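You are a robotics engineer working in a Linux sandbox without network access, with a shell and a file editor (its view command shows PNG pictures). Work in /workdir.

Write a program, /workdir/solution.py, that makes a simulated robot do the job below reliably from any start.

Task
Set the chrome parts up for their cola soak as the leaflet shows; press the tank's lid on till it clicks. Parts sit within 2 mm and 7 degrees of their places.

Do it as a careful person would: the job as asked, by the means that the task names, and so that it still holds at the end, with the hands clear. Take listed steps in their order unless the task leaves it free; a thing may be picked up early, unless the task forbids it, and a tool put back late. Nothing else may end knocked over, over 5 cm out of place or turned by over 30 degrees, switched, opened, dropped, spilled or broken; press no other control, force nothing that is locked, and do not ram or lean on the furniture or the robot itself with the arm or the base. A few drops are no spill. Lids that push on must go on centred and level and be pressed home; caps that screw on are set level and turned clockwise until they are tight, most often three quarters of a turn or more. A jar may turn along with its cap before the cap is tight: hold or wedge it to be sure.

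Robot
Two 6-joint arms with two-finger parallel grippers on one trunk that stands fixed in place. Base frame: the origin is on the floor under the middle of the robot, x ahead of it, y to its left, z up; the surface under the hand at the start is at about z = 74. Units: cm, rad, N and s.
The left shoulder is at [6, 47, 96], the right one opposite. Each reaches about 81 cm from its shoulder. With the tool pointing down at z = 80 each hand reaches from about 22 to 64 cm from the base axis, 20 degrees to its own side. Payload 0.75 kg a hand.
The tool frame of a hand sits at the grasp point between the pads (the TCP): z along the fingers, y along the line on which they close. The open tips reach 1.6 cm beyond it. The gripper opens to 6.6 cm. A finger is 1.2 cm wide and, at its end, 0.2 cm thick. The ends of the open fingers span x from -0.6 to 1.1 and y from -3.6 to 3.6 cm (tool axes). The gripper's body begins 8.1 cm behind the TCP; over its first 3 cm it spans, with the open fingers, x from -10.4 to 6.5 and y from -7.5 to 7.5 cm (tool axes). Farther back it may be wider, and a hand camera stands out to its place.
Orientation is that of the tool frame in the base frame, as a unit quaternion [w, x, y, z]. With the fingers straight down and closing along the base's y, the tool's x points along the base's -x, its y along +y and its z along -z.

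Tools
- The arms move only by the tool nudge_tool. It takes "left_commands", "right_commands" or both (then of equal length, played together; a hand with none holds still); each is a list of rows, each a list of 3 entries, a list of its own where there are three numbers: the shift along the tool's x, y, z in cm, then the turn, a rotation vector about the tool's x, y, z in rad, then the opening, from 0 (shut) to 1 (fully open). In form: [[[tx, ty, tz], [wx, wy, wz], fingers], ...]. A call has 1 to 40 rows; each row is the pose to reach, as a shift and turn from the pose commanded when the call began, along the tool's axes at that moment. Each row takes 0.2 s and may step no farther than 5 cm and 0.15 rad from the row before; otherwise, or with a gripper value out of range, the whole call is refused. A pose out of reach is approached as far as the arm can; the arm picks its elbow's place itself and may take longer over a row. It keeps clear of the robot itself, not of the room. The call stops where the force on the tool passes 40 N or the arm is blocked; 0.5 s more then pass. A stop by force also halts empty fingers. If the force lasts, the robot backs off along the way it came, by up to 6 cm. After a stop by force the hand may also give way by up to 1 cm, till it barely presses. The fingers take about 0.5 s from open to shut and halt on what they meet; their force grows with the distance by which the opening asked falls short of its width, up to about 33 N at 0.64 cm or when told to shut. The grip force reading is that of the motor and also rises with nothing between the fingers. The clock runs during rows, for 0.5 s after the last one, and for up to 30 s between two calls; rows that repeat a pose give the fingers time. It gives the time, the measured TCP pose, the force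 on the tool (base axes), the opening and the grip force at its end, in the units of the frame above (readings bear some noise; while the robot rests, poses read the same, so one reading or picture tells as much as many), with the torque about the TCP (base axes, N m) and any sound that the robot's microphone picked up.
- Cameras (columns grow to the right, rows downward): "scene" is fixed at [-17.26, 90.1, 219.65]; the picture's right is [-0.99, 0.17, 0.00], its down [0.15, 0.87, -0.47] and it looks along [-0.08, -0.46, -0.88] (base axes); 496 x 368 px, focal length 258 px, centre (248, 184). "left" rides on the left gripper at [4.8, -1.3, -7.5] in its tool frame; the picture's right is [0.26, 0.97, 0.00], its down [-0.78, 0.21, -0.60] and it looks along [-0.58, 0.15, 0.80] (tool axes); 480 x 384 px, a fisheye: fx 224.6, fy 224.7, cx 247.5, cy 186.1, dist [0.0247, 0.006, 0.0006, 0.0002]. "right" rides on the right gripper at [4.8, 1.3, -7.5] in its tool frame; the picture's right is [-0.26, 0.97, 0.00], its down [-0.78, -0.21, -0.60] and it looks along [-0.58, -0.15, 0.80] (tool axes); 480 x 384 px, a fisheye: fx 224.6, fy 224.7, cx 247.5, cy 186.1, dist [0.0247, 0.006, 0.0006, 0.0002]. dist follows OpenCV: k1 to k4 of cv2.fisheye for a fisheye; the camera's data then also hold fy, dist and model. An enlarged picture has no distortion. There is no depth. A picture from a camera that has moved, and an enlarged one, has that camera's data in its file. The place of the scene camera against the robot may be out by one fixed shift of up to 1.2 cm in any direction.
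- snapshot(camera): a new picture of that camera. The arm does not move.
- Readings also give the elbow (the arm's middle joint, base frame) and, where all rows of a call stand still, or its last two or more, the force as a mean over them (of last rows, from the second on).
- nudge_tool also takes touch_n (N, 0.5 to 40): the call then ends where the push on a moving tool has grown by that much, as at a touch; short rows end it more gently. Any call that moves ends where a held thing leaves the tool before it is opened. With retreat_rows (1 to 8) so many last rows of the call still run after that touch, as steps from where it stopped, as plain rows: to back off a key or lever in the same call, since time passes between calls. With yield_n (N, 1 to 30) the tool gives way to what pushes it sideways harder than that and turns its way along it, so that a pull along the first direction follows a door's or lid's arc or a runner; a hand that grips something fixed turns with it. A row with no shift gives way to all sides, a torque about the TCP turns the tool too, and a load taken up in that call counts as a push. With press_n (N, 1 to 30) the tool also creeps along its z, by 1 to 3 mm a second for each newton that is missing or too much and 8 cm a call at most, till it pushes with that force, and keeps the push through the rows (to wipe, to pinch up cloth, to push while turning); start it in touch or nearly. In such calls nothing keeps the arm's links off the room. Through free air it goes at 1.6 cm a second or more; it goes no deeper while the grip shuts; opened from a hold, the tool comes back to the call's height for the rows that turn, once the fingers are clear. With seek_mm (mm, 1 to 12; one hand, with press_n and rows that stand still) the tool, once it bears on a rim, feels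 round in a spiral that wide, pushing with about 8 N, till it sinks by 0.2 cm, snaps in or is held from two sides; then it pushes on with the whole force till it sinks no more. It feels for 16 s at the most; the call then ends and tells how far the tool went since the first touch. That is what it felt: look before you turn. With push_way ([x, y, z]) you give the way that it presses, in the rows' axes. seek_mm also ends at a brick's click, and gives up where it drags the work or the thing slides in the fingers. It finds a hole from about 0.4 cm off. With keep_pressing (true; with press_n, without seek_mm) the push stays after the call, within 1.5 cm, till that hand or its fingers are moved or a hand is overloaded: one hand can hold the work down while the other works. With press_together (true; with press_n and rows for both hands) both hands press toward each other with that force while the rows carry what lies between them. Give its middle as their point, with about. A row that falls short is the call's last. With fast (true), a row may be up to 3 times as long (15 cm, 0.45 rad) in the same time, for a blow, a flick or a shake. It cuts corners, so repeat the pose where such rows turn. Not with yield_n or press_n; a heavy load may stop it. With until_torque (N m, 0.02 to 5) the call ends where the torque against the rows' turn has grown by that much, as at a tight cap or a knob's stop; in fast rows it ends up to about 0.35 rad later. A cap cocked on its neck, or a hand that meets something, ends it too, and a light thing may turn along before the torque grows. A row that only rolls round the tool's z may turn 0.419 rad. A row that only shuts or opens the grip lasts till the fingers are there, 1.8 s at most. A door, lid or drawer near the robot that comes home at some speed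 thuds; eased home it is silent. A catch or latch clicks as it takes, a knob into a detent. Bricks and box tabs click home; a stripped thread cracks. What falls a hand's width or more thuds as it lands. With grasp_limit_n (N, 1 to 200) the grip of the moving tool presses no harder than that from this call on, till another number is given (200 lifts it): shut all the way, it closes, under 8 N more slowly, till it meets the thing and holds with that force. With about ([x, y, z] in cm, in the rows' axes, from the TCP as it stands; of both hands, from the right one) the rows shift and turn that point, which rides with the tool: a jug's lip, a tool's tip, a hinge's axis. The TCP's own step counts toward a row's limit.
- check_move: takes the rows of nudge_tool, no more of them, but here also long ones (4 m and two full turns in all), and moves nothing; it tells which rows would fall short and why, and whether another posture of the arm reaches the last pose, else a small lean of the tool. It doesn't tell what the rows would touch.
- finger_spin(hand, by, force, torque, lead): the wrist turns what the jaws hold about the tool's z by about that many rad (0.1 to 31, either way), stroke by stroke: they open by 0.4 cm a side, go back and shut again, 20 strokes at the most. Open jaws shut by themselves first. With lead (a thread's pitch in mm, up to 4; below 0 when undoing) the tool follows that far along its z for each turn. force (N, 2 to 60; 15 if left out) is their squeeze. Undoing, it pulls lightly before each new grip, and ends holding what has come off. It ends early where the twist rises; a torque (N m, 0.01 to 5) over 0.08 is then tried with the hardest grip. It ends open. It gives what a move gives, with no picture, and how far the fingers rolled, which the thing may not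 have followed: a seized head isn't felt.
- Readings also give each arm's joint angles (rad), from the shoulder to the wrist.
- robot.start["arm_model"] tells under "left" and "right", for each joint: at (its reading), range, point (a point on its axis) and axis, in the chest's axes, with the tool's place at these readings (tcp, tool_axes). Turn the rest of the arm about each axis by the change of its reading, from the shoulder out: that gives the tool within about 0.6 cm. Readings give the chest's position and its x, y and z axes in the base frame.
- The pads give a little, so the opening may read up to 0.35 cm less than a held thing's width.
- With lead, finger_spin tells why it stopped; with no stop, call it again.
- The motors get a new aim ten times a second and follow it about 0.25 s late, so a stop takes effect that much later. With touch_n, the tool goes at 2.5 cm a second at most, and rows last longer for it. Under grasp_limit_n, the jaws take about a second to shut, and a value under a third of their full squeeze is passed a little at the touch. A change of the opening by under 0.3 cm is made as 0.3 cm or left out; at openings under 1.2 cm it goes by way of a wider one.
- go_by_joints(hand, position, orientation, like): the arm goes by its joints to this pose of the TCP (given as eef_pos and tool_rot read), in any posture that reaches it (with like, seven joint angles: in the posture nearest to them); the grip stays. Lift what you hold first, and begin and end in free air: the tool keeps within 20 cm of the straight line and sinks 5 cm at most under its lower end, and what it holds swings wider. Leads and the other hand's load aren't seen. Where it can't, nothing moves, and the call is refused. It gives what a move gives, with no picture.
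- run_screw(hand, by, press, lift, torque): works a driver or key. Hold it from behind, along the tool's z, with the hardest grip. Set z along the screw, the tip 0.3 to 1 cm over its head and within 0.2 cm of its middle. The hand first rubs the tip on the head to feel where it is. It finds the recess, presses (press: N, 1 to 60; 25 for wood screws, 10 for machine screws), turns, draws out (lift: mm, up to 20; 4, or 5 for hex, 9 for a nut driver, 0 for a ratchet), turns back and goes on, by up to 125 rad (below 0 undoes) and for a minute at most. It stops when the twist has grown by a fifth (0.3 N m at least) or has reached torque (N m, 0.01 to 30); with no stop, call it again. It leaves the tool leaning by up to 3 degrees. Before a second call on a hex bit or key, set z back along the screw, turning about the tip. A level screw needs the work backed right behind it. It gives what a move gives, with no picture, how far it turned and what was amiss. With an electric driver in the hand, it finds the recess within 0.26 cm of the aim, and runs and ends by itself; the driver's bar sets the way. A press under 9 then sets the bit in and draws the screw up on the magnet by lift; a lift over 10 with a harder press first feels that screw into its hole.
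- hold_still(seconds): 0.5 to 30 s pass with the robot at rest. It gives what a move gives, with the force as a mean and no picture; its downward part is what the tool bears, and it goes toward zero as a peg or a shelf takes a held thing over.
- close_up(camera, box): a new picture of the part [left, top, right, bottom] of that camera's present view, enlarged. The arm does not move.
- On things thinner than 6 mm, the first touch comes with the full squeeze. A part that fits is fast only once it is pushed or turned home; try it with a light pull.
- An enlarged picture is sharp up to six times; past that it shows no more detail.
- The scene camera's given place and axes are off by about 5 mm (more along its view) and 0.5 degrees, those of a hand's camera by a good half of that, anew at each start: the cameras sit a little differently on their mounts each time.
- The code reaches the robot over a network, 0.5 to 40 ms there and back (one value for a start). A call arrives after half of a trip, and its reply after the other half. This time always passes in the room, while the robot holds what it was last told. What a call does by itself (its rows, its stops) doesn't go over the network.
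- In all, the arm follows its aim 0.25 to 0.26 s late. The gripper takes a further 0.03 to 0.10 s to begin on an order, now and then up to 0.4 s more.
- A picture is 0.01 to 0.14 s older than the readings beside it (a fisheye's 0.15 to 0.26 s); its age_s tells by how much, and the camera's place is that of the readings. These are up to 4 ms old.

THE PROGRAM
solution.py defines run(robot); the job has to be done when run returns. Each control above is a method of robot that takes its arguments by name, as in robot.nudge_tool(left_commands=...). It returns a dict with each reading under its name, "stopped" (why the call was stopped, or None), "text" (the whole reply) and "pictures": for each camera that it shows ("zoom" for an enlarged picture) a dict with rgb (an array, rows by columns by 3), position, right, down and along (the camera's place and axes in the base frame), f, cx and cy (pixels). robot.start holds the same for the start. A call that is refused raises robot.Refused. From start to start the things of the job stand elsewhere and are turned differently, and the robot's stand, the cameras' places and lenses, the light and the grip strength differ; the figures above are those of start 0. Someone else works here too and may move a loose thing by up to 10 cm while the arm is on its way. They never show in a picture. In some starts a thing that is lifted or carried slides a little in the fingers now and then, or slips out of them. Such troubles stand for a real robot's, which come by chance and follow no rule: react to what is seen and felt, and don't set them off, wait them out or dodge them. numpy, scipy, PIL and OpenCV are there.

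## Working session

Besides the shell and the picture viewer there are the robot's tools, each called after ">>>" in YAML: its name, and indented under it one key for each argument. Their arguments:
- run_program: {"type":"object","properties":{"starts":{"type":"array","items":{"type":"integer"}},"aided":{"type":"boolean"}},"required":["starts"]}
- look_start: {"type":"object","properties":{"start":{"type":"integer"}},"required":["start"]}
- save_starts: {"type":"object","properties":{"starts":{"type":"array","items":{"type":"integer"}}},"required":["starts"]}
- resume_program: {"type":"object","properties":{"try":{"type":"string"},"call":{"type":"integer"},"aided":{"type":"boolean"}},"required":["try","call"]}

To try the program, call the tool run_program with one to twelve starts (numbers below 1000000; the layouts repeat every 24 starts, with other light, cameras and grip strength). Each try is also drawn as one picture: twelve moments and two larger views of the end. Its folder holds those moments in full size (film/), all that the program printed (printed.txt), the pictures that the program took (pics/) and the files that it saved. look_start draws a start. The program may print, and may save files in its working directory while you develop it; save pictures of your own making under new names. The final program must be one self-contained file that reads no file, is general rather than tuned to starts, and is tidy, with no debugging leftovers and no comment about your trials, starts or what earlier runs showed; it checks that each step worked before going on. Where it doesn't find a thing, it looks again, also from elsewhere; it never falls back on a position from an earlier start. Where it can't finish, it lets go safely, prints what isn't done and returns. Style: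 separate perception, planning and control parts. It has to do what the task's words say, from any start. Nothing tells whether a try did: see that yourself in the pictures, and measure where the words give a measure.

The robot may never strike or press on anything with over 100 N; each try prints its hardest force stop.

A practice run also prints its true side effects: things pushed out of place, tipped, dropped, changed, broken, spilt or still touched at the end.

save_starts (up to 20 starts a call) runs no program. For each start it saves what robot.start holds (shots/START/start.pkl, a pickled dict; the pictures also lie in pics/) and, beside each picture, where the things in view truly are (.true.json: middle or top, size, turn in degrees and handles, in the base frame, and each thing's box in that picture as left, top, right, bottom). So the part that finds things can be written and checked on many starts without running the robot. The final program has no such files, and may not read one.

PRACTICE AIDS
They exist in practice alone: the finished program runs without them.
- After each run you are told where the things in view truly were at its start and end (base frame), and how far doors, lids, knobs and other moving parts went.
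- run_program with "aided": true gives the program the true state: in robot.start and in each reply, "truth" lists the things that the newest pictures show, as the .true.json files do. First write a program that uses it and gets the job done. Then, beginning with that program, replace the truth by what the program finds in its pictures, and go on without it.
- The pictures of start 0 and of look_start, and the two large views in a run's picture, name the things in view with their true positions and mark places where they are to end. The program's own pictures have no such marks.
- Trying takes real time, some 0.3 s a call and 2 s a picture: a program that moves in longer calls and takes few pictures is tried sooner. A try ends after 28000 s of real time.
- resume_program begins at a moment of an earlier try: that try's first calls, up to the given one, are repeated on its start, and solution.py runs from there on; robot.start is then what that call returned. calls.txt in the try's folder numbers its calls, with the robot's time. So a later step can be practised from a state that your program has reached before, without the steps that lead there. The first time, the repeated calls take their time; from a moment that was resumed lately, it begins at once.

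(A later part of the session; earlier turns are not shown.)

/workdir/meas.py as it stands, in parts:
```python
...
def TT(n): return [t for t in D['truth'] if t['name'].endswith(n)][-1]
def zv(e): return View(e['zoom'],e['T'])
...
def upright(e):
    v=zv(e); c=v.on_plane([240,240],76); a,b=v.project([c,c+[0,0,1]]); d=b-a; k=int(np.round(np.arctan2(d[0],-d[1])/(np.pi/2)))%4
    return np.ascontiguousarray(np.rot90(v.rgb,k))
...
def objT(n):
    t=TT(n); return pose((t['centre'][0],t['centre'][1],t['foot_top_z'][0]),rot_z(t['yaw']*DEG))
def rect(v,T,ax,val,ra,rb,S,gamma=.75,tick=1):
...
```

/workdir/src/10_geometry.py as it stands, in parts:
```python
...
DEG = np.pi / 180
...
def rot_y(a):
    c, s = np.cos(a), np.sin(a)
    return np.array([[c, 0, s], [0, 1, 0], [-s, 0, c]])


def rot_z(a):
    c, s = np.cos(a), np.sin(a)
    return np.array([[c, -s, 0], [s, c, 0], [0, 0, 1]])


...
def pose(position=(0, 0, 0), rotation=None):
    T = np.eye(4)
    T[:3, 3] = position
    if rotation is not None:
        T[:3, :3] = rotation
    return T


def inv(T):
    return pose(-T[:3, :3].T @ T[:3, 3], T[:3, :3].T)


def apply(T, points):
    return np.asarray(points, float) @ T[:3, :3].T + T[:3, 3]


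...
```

View /workdir/v/a.png

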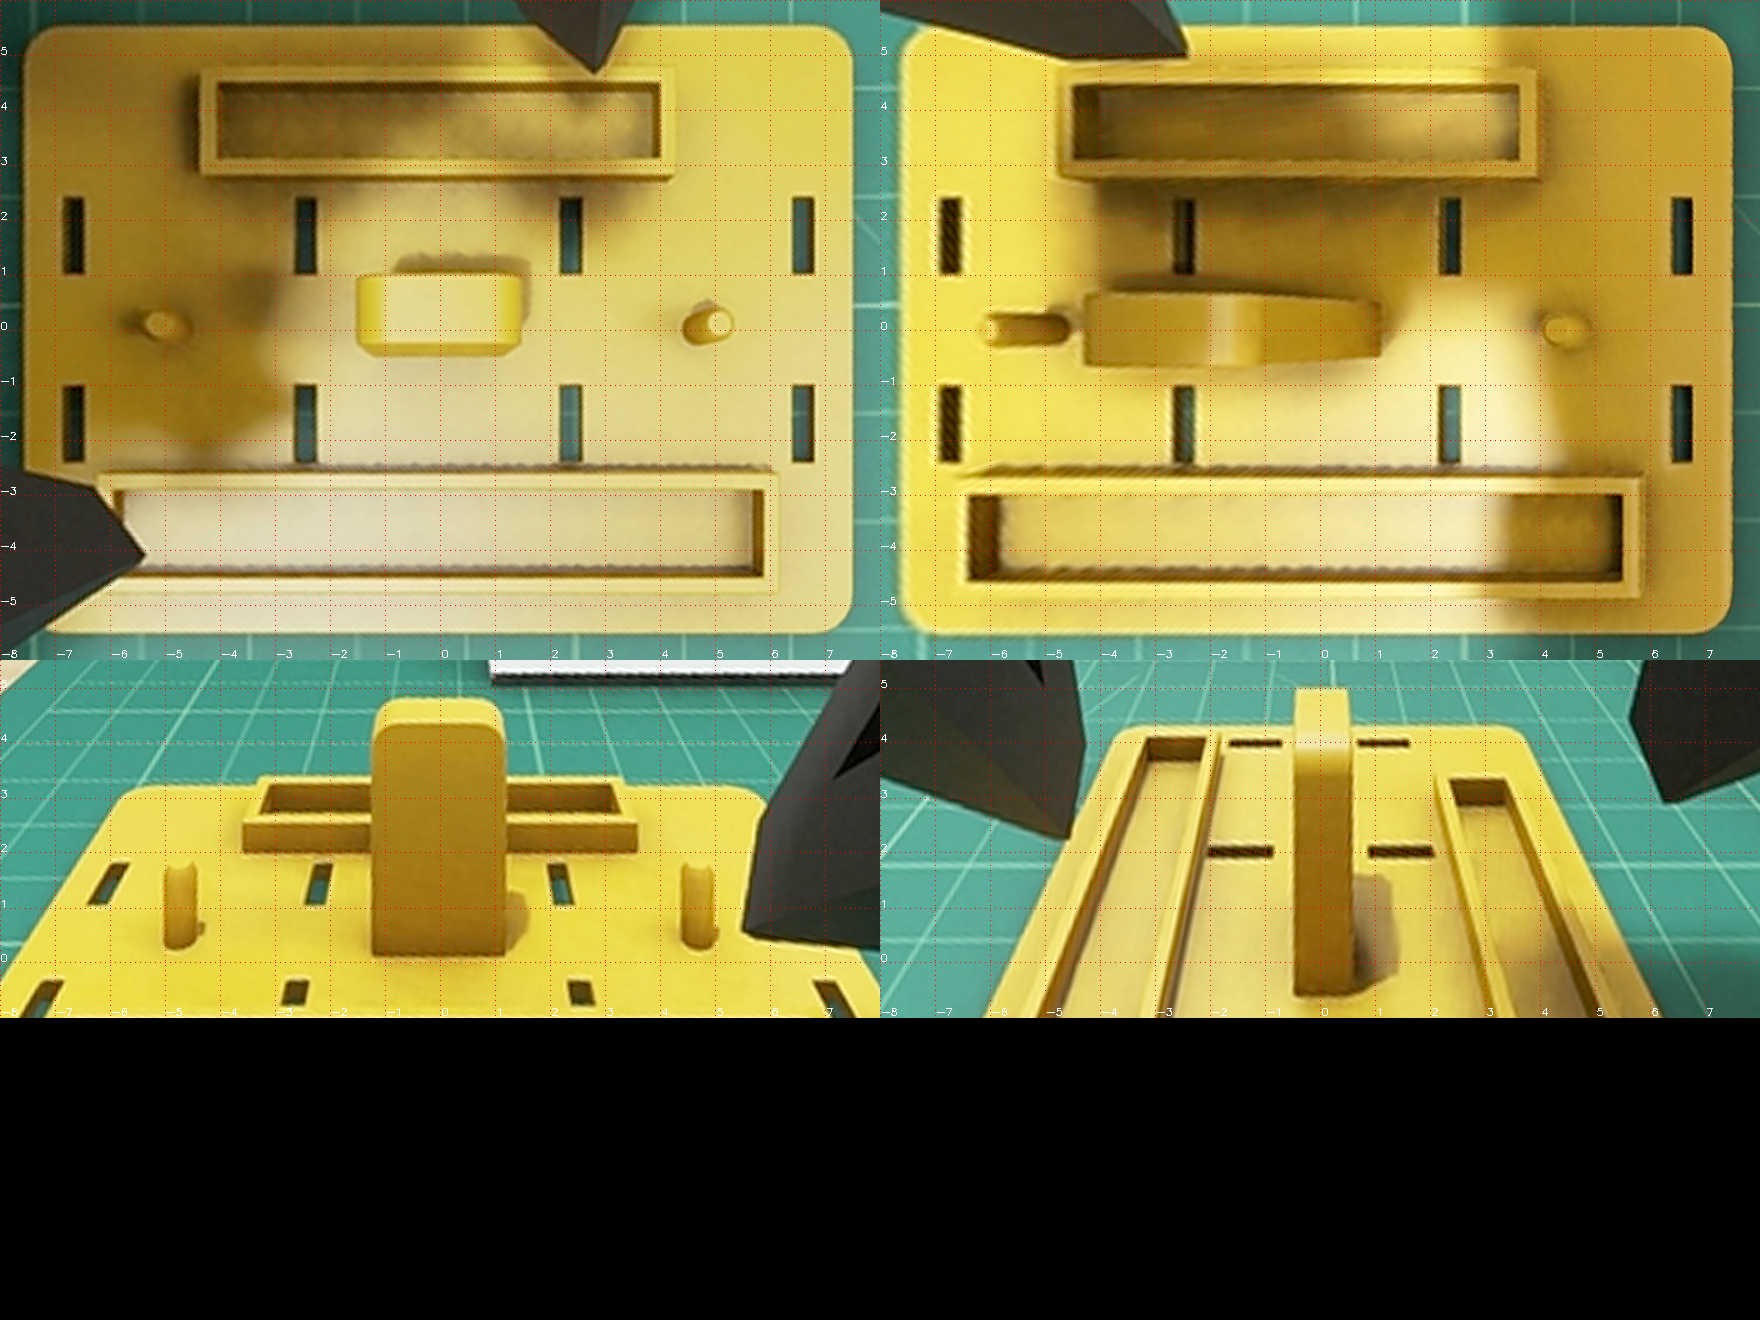

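```bash
cd /workdir; python3 - <<'EOF'
import sys; sys.path.insert(0,'/workdir')
from meas import *
def facing(T,i):
    d=log[i]['T'][:3,3]-T[:3,3]; return pose(T[:3,3],rot_z(np.arctan2(d[1],d[0])+np.pi/2))
ims=[]
T=objT('rim'); ims.append(rect(zv(log[9]),T,2,1.8,(-2.5,2.5),(-2.5,2.5),80,tick=.5))
ims.append(rect(zv(log[11]),facing(T,11),1,0,(-2.5,2.5),(-1.5,3.5),80,tick=.5))
T=objT('funnel')
ims.append(rect(zv(log[35]),facing(T,35),1,0,(-3.2,3.2),(-.6,5.8),62,tick=.5)); print(apply(inv(T),log[35]['T'][:3,3]))
ims.append(rect(zv(log[33]),T,2,5.1,(-3.2,3.2),(-3.2,3.2),62,tick=.5))
a=np.hstack([i[:396,:396] for i in ims])
T=objT('grille'); b=np.hstack([rect(zv(log[16]),T,2,3,(-4.4,4.4),(-2.2,2.2),60,tick=.5),rect(zv(log[21]),T,1,-.6,(-4.4,4.4),(-.7,3.7),60,tick=.5),rect(zv(log[19]),T,1,.6,(-4.4,4.4),(-.7,3.7),60,tick=.5)])
print([apply(inv(T),log[i]['T'][:3,3]) for i in (16,19,21)])
t=TT('bumper'); print(t); T=pose(t['centre'],rot_z(t['yaw']*DEG)@rot_y(t['tilt']*DEG))@pose((0,0,-1.35))
print([apply(inv(T),log[i]['T'][:3,3]) for i in range(28,33)])
c=np.hstack([rect(zv(log[28]),T,2,2,(-6.6,6.6),(-1.6,1.6),60,tick=.5),rect(zv(log[32]),T,1,0,(-6.6,6.6),(0,3.2),60,tick=.5)])
d=np.hstack([cv2.resize(upright(log[i])[40:440,40:440],(396,396)) for i in (29,30,31,32)])
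cv2.imwrite('v/a.png',np.vstack([x[:,:1584] for x in (a,b,c,d)])[...,::-1])
EOF
```

```text
[-12.61 -12.63  15.36]
[array([-1.55,  0.43, 19.24]), array([-6.2 , 11.01, 14.29]), array([-1.95, -8.86, 17.25])]
{'name': 'long chrome bumper', 'centre': [35.9, -2.2, 75.8], 'size': [11.2, 1.4, 2.7], 'yaw': -153.0, 'tilt': 5, 'foot_top_z': [74.0, 77.6]}
[array([-0.1 , -0.74, 18.97]), array([ 8.35, -5.08, 17.01]), array([10.96,  3.86, 15.09]), array([-8.52,  3.93, 17.11]), array([-5.58, -8.01, 16.65])]
```

View /workdir/v/a.png

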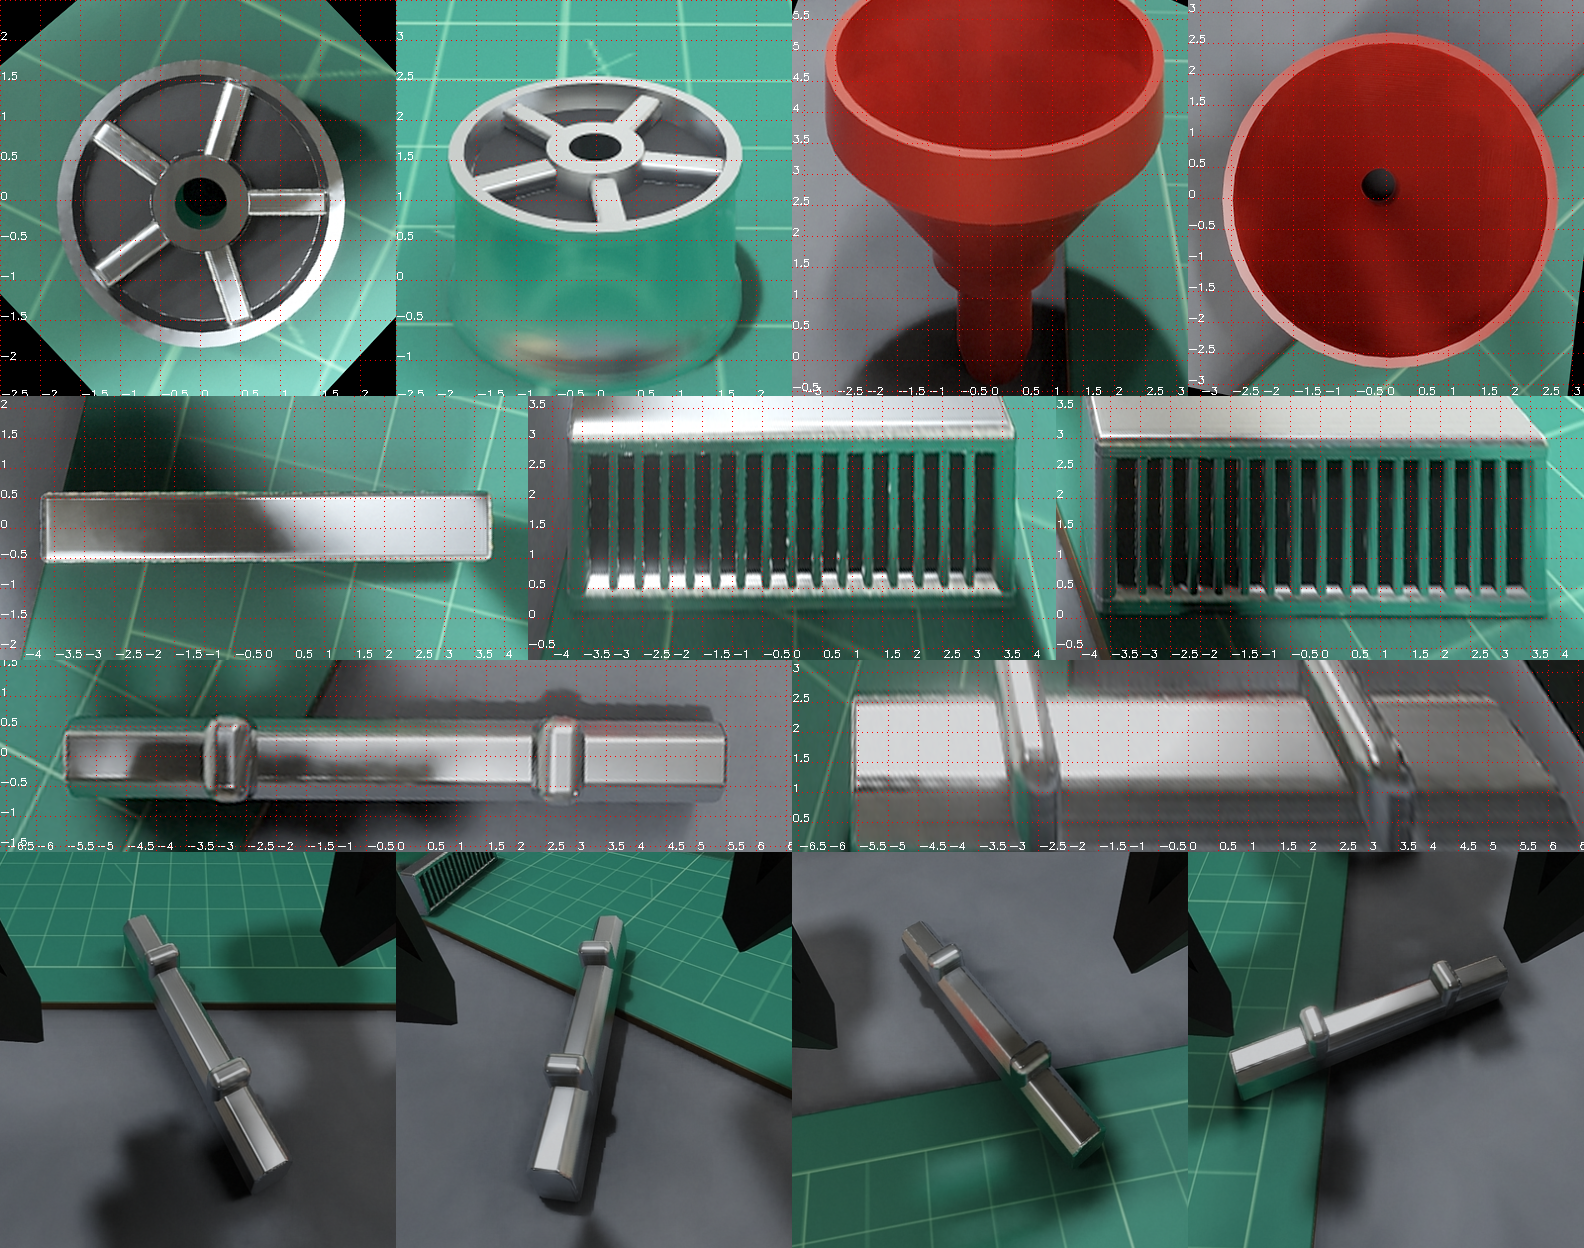

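```bash
cd /workdir; ls; wc -l src/*.py; cat build.py
```

```text
base_dev.py
build.py
cal.pkl
dev_meas.py
kin0.py
layouts.py
lib.py
meas.py
mont.py
pics
runs
shots
solution.py
src
start0
t1.py
t2.py
t3.py
t4.py
t5.py
t6.py
t7.py
t8.py
v
vis0.py
   92 src/10_geometry.py
    5 src/20_shapes.py
  126 src/30_view.py
  133 src/50_kin.py
  108 src/70_arm.py
  464 total
import glob,sys
parts=sorted(glob.glob('/workdir/src/*.py'))
lib=''.join(open(p).read() for p in parts)
open('/workdir/lib.py','w').write(lib)
open('/workdir/solution.py','w').write(lib+''.join('\n\n'+open(f).read() for f in sys.argv[1:]))
```

```bash
cd /workdir; cat src/10_geometry.py src/20_shapes.py src/30_view.py
```

```text
"""Sets chrome parts up for a cola soak: rack into the tank, rims, grille and bumper onto the
rack, lid pressed on, funnel into the lid.

Lengths are in cm and angles in rad. Poses are 4 x 4 matrices in the world frame, which is tied to
the grid printed on the project board and lies close to the robot's base frame.
"""
import itertools

import cv2
import numpy as np
from scipy import ndimage
from scipy.spatial.transform import Rotation

# ======================================================================================
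# Geometry
# ======================================================================================

UP = np.array([0.0, 0.0, 1.0])
DEG = np.pi / 180


def rot_x(a):
    c, s = np.cos(a), np.sin(a)
    return np.array([[1, 0, 0], [0, c, -s], [0, s, c]])


def rot_y(a):
    c, s = np.cos(a), np.sin(a)
    return np.array([[c, 0, s], [0, 1, 0], [-s, 0, c]])


def rot_z(a):
    c, s = np.cos(a), np.sin(a)
    return np.array([[c, -s, 0], [s, c, 0], [0, 0, 1]])


def rot_exp(vector):
    return cv2.Rodrigues(np.asarray(vector, float))[0]


def rot_log(matrix):
    return Rotation.from_matrix(matrix).as_rotvec()


def pose(position=(0, 0, 0), rotation=None):
    T = np.eye(4)
    T[:3, 3] = position
    if rotation is not None:
        T[:3, :3] = rotation
    return T


def inv(T):
    return pose(-T[:3, :3].T @ T[:3, 3], T[:3, :3].T)


def apply(T, points):
    return np.asarray(points, float) @ T[:3, :3].T + T[:3, 3]


def shifted(T, shift):
    return pose(T[:3, 3] + shift, T[:3, :3])


def moved(T, step):
    """T shifted by step[:3] and turned about its own origin by step[3:], both in world axes."""
    return pose(T[:3, 3] + step[:3], rot_exp(step[3:]) @ T[:3, :3])


def difference(A, B):
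    """The step for which moved(B, step) is A."""
    return np.r_[A[:3, 3] - B[:3, 3], rot_log(A[:3, :3] @ B[:3, :3].T)]


def unit(v):
    return v / (np.linalg.norm(v, axis=-1, keepdims=True) + 1e-12)


def wrap(a, period=2 * np.pi):
    return (a + period / 2) % period - period / 2


def yaw_of(T):
    return np.arctan2(T[1, 0], T[0, 0])


def tilt_of(T):
    return np.arccos(np.clip(T[2, 2], -1, 1))


class Trouble(Exception):
    """A step did not work out; the text says what was seen or felt."""


BOARD_Z = 74.6
TABLE_Z = 74.0
GRID_PITCH = 2.0


# ======================================================================================
# Perception: pictures and the board's grid
# ======================================================================================

class View:
    """One picture with its camera model. T is the camera's pose (x right, y down, z ahead)."""

    def __init__(self, picture, T):
        self.rgb = picture['rgb']
        self.T = T
        self.f = np.array([picture['f'], picture.get('fy', picture['f'])], float)
        self.centre = np.array([picture['cx'], picture['cy']], float) - 0.5
        self.dist = np.array(picture['dist']) if picture.get('model') == 'fisheye' else None

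    def _stretch(self, angle):
        k, a = self.dist, angle * angle
        return 1 + a * (k[0] + a * (k[1] + a * (k[2] + a * k[3])))

    def pixels(self, d):
        """Pixels of points given in the camera's frame."""
        if self.dist is None:
            return self.centre + self.f * d[..., :2] / np.maximum(d[..., 2:], 1e-3)
        radius = np.hypot(d[..., 0], d[..., 1]) + 1e-12
        angle = np.arctan2(radius, d[..., 2])
        return self.centre + self.f * d[..., :2] * (angle * self._stretch(angle) / radius)[..., None]

    def project(self, points):
        return self.pixels(apply(inv(self.T), points))

    def rays(self, uv):
        """Unit rays through pixels, in the camera's frame."""
        m = (np.asarray(uv, float) - self.centre) / self.f
        if self.dist is None:
            return unit(np.concatenate([m, np.ones_like(m[..., :1])], -1))
        radius = np.linalg.norm(m, axis=-1) + 1e-12
        angle = radius
        for _ in range(6):
            angle = radius / self._stretch(angle)
        return np.concatenate([m * (np.sin(angle) / radius)[..., None], np.cos(angle)[..., None]], -1)

    def on_plane(self, uv, z):
        d = self.rays(uv) @ self.T[:3, :3].T
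        return self.T[:3, 3] + d * ((z - self.T[2, 3]) / np.minimum(d[..., 2], -1e-3))[..., None]


def grid_strokes(view):
    """Points on thin bright lines over green: their rays, the planes through the lines, their strength."""
    image = view.rgb.astype(np.float32)
    blur = 1.0 if view.f[0] < 400 else 1.4
    soft = cv2.GaussianBlur(image, (0, 0), 2 * blur)
    green = (soft[..., 1] > 1.25 * soft[..., 0] + 3) & (soft[..., 1] > 1.05 * soft[..., 2]) & (soft[..., 1] > 18)
    green = cv2.erode(green.astype(np.uint8), np.ones((7, 7), np.uint8)) > 0
    gy, gx = np.gradient(cv2.GaussianBlur(np.log(image.sum(2) + 20), (0, 0), blur))
    (gxy, gxx), gyy = np.gradient(gx), np.gradient(gy, axis=0)
    a, b = (cv2.GaussianBlur(g, (0, 0), 1.3 * blur) for g in ((gxx - gyy) / 2, gxy))
    angle = 0.5 * np.arctan2(-b, -a)
    nx, ny = np.cos(angle), np.sin(angle)
    bend = gxx * nx * nx + 2 * gxy * nx * ny + gyy * ny * ny
    t = -(gx * nx + gy * ny) / np.minimum(bend, -1e-6)
    keep = (green & (bend * blur ** 2 < -0.006) & (np.hypot(a, b) * blur ** 2 > 0.0025)
            & (abs(t * nx) < 0.55) & (abs(t * ny) < 0.55))
    row, col = np.nonzero(keep)
    uv = np.stack([col + (t * nx)[keep], row + (t * ny)[keep]], 1)
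    rays = view.rays(uv)
    planes = unit(np.cross(rays, view.rays(uv + np.stack([-ny[keep], nx[keep]], 1))))
    steep = rays @ view.T[2, :3] < -0.4
    return rays[steep], planes[steep], -bend[keep][steep]


def fit_grid(view, origin, rough):
    """The camera's pose as the board's grid shows it, with its information matrix, or None.

    origin is a crossing of two heavy lines. With rough, view.T may be several degrees and cm out."""
    rays, planes, strength = grid_strokes(view)
    if len(rays) < 150:
        return None
    R, p = view.T[:3, :3], view.T[:3, 3] - [origin[0], origin[1], BOARD_Z]
    for scale in (0.15, 0.1, 0.08, 0.06, 0.05, 0.05) if rough else (0.05,):
        normals = planes @ R.T
        along = (abs(normals[:, 1]) < abs(normals[:, 0])).astype(int)
        error = normals[np.arange(len(along)), along]
        if rough:
            J, w = np.cross(normals, np.eye(3)[along]), 1 / (1 + (error / scale) ** 2) ** 2
            R = rot_exp(-np.linalg.solve(J.T @ (J * w[:, None]) + 0.5 * np.eye(3), J.T @ (w * error))) @ R
    keep = abs(error) < 0.15
    if keep.sum() < 100:
        return None
    rays, axis, strength = rays[keep], 1 - along[keep], strength[keep]
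    index = np.arange(len(rays))

    d = rays @ R.T
    slope, w = -d[index, axis] / d[:, 2], d[:, 2] ** 4
    heights = p[2] + np.arange(-1, 1.01, 0.025) * (2.5 if rough else 0.7)
    waves = np.stack([np.exp(2j * np.pi * (np.outer(heights, slope[axis == k]) + p[k]) / GRID_PITCH) @ w[axis == k]
                      for k in (0, 1)], 1)
    best = abs(waves).sum(1).argmax()
    p = np.r_[p[:2] - np.angle(waves[best]) * GRID_PITCH / (2 * np.pi), heights[best]]

    for scale in (4, 3, 2, 1.5, 1, 0.7, 0.5, 0.5):
        d = rays @ R.T
        reach = -p[2] / np.minimum(d[:, 2], -0.1)
        spot = (p + d * reach[:, None])[index, axis]
        G = np.eye(3)[axis]
        G[:, 2] = d[index, axis] * reach / p[2]
        per_cm = view.f[0] / reach / np.linalg.norm(G, axis=1)
        J = np.hstack([G, np.cross(d * reach[:, None], G)]) * per_cm[:, None]
        error = wrap(spot, GRID_PITCH) * per_cm
        w = np.minimum(1, per_cm / 8) ** 2 / (1 + (error / scale / max(1, view.f[0] / 400)) ** 2) ** 2
        info = J.T @ (J * w[:, None])
        step = -np.linalg.solve(info + np.diag([10, 10, 10, 2e4, 2e4, 2e4]), J.T @ (w * error))
        p, R = p + step[:3], rot_exp(step[3:]) @ R
    good = abs(error) < max(1, view.f[0] / 400)
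    if good.mean() < 0.62 or min((good & (axis == k)).sum() for k in (0, 1)) < 50:
        return None

    for k in (0, 1) if rough else ():
        clear = good & (axis == k) & (per_cm > 5)
        line = np.round(spot[clear] / GRID_PITCH).astype(int) % 5
        weight = (strength / np.minimum(per_cm, 12))[clear]
        heavy = np.array([np.median(weight[line == n]) if (line == n).sum() > 10 else 0 for n in range(5)])
        if heavy.min() == 0 or heavy.max() < 1.2 * np.sort(heavy)[-2]:
            return None
        p[k] -= GRID_PITCH * ((heavy.argmax() + 2) % 5 - 2)
    return pose(p + [origin[0], origin[1], BOARD_Z], R), info
```

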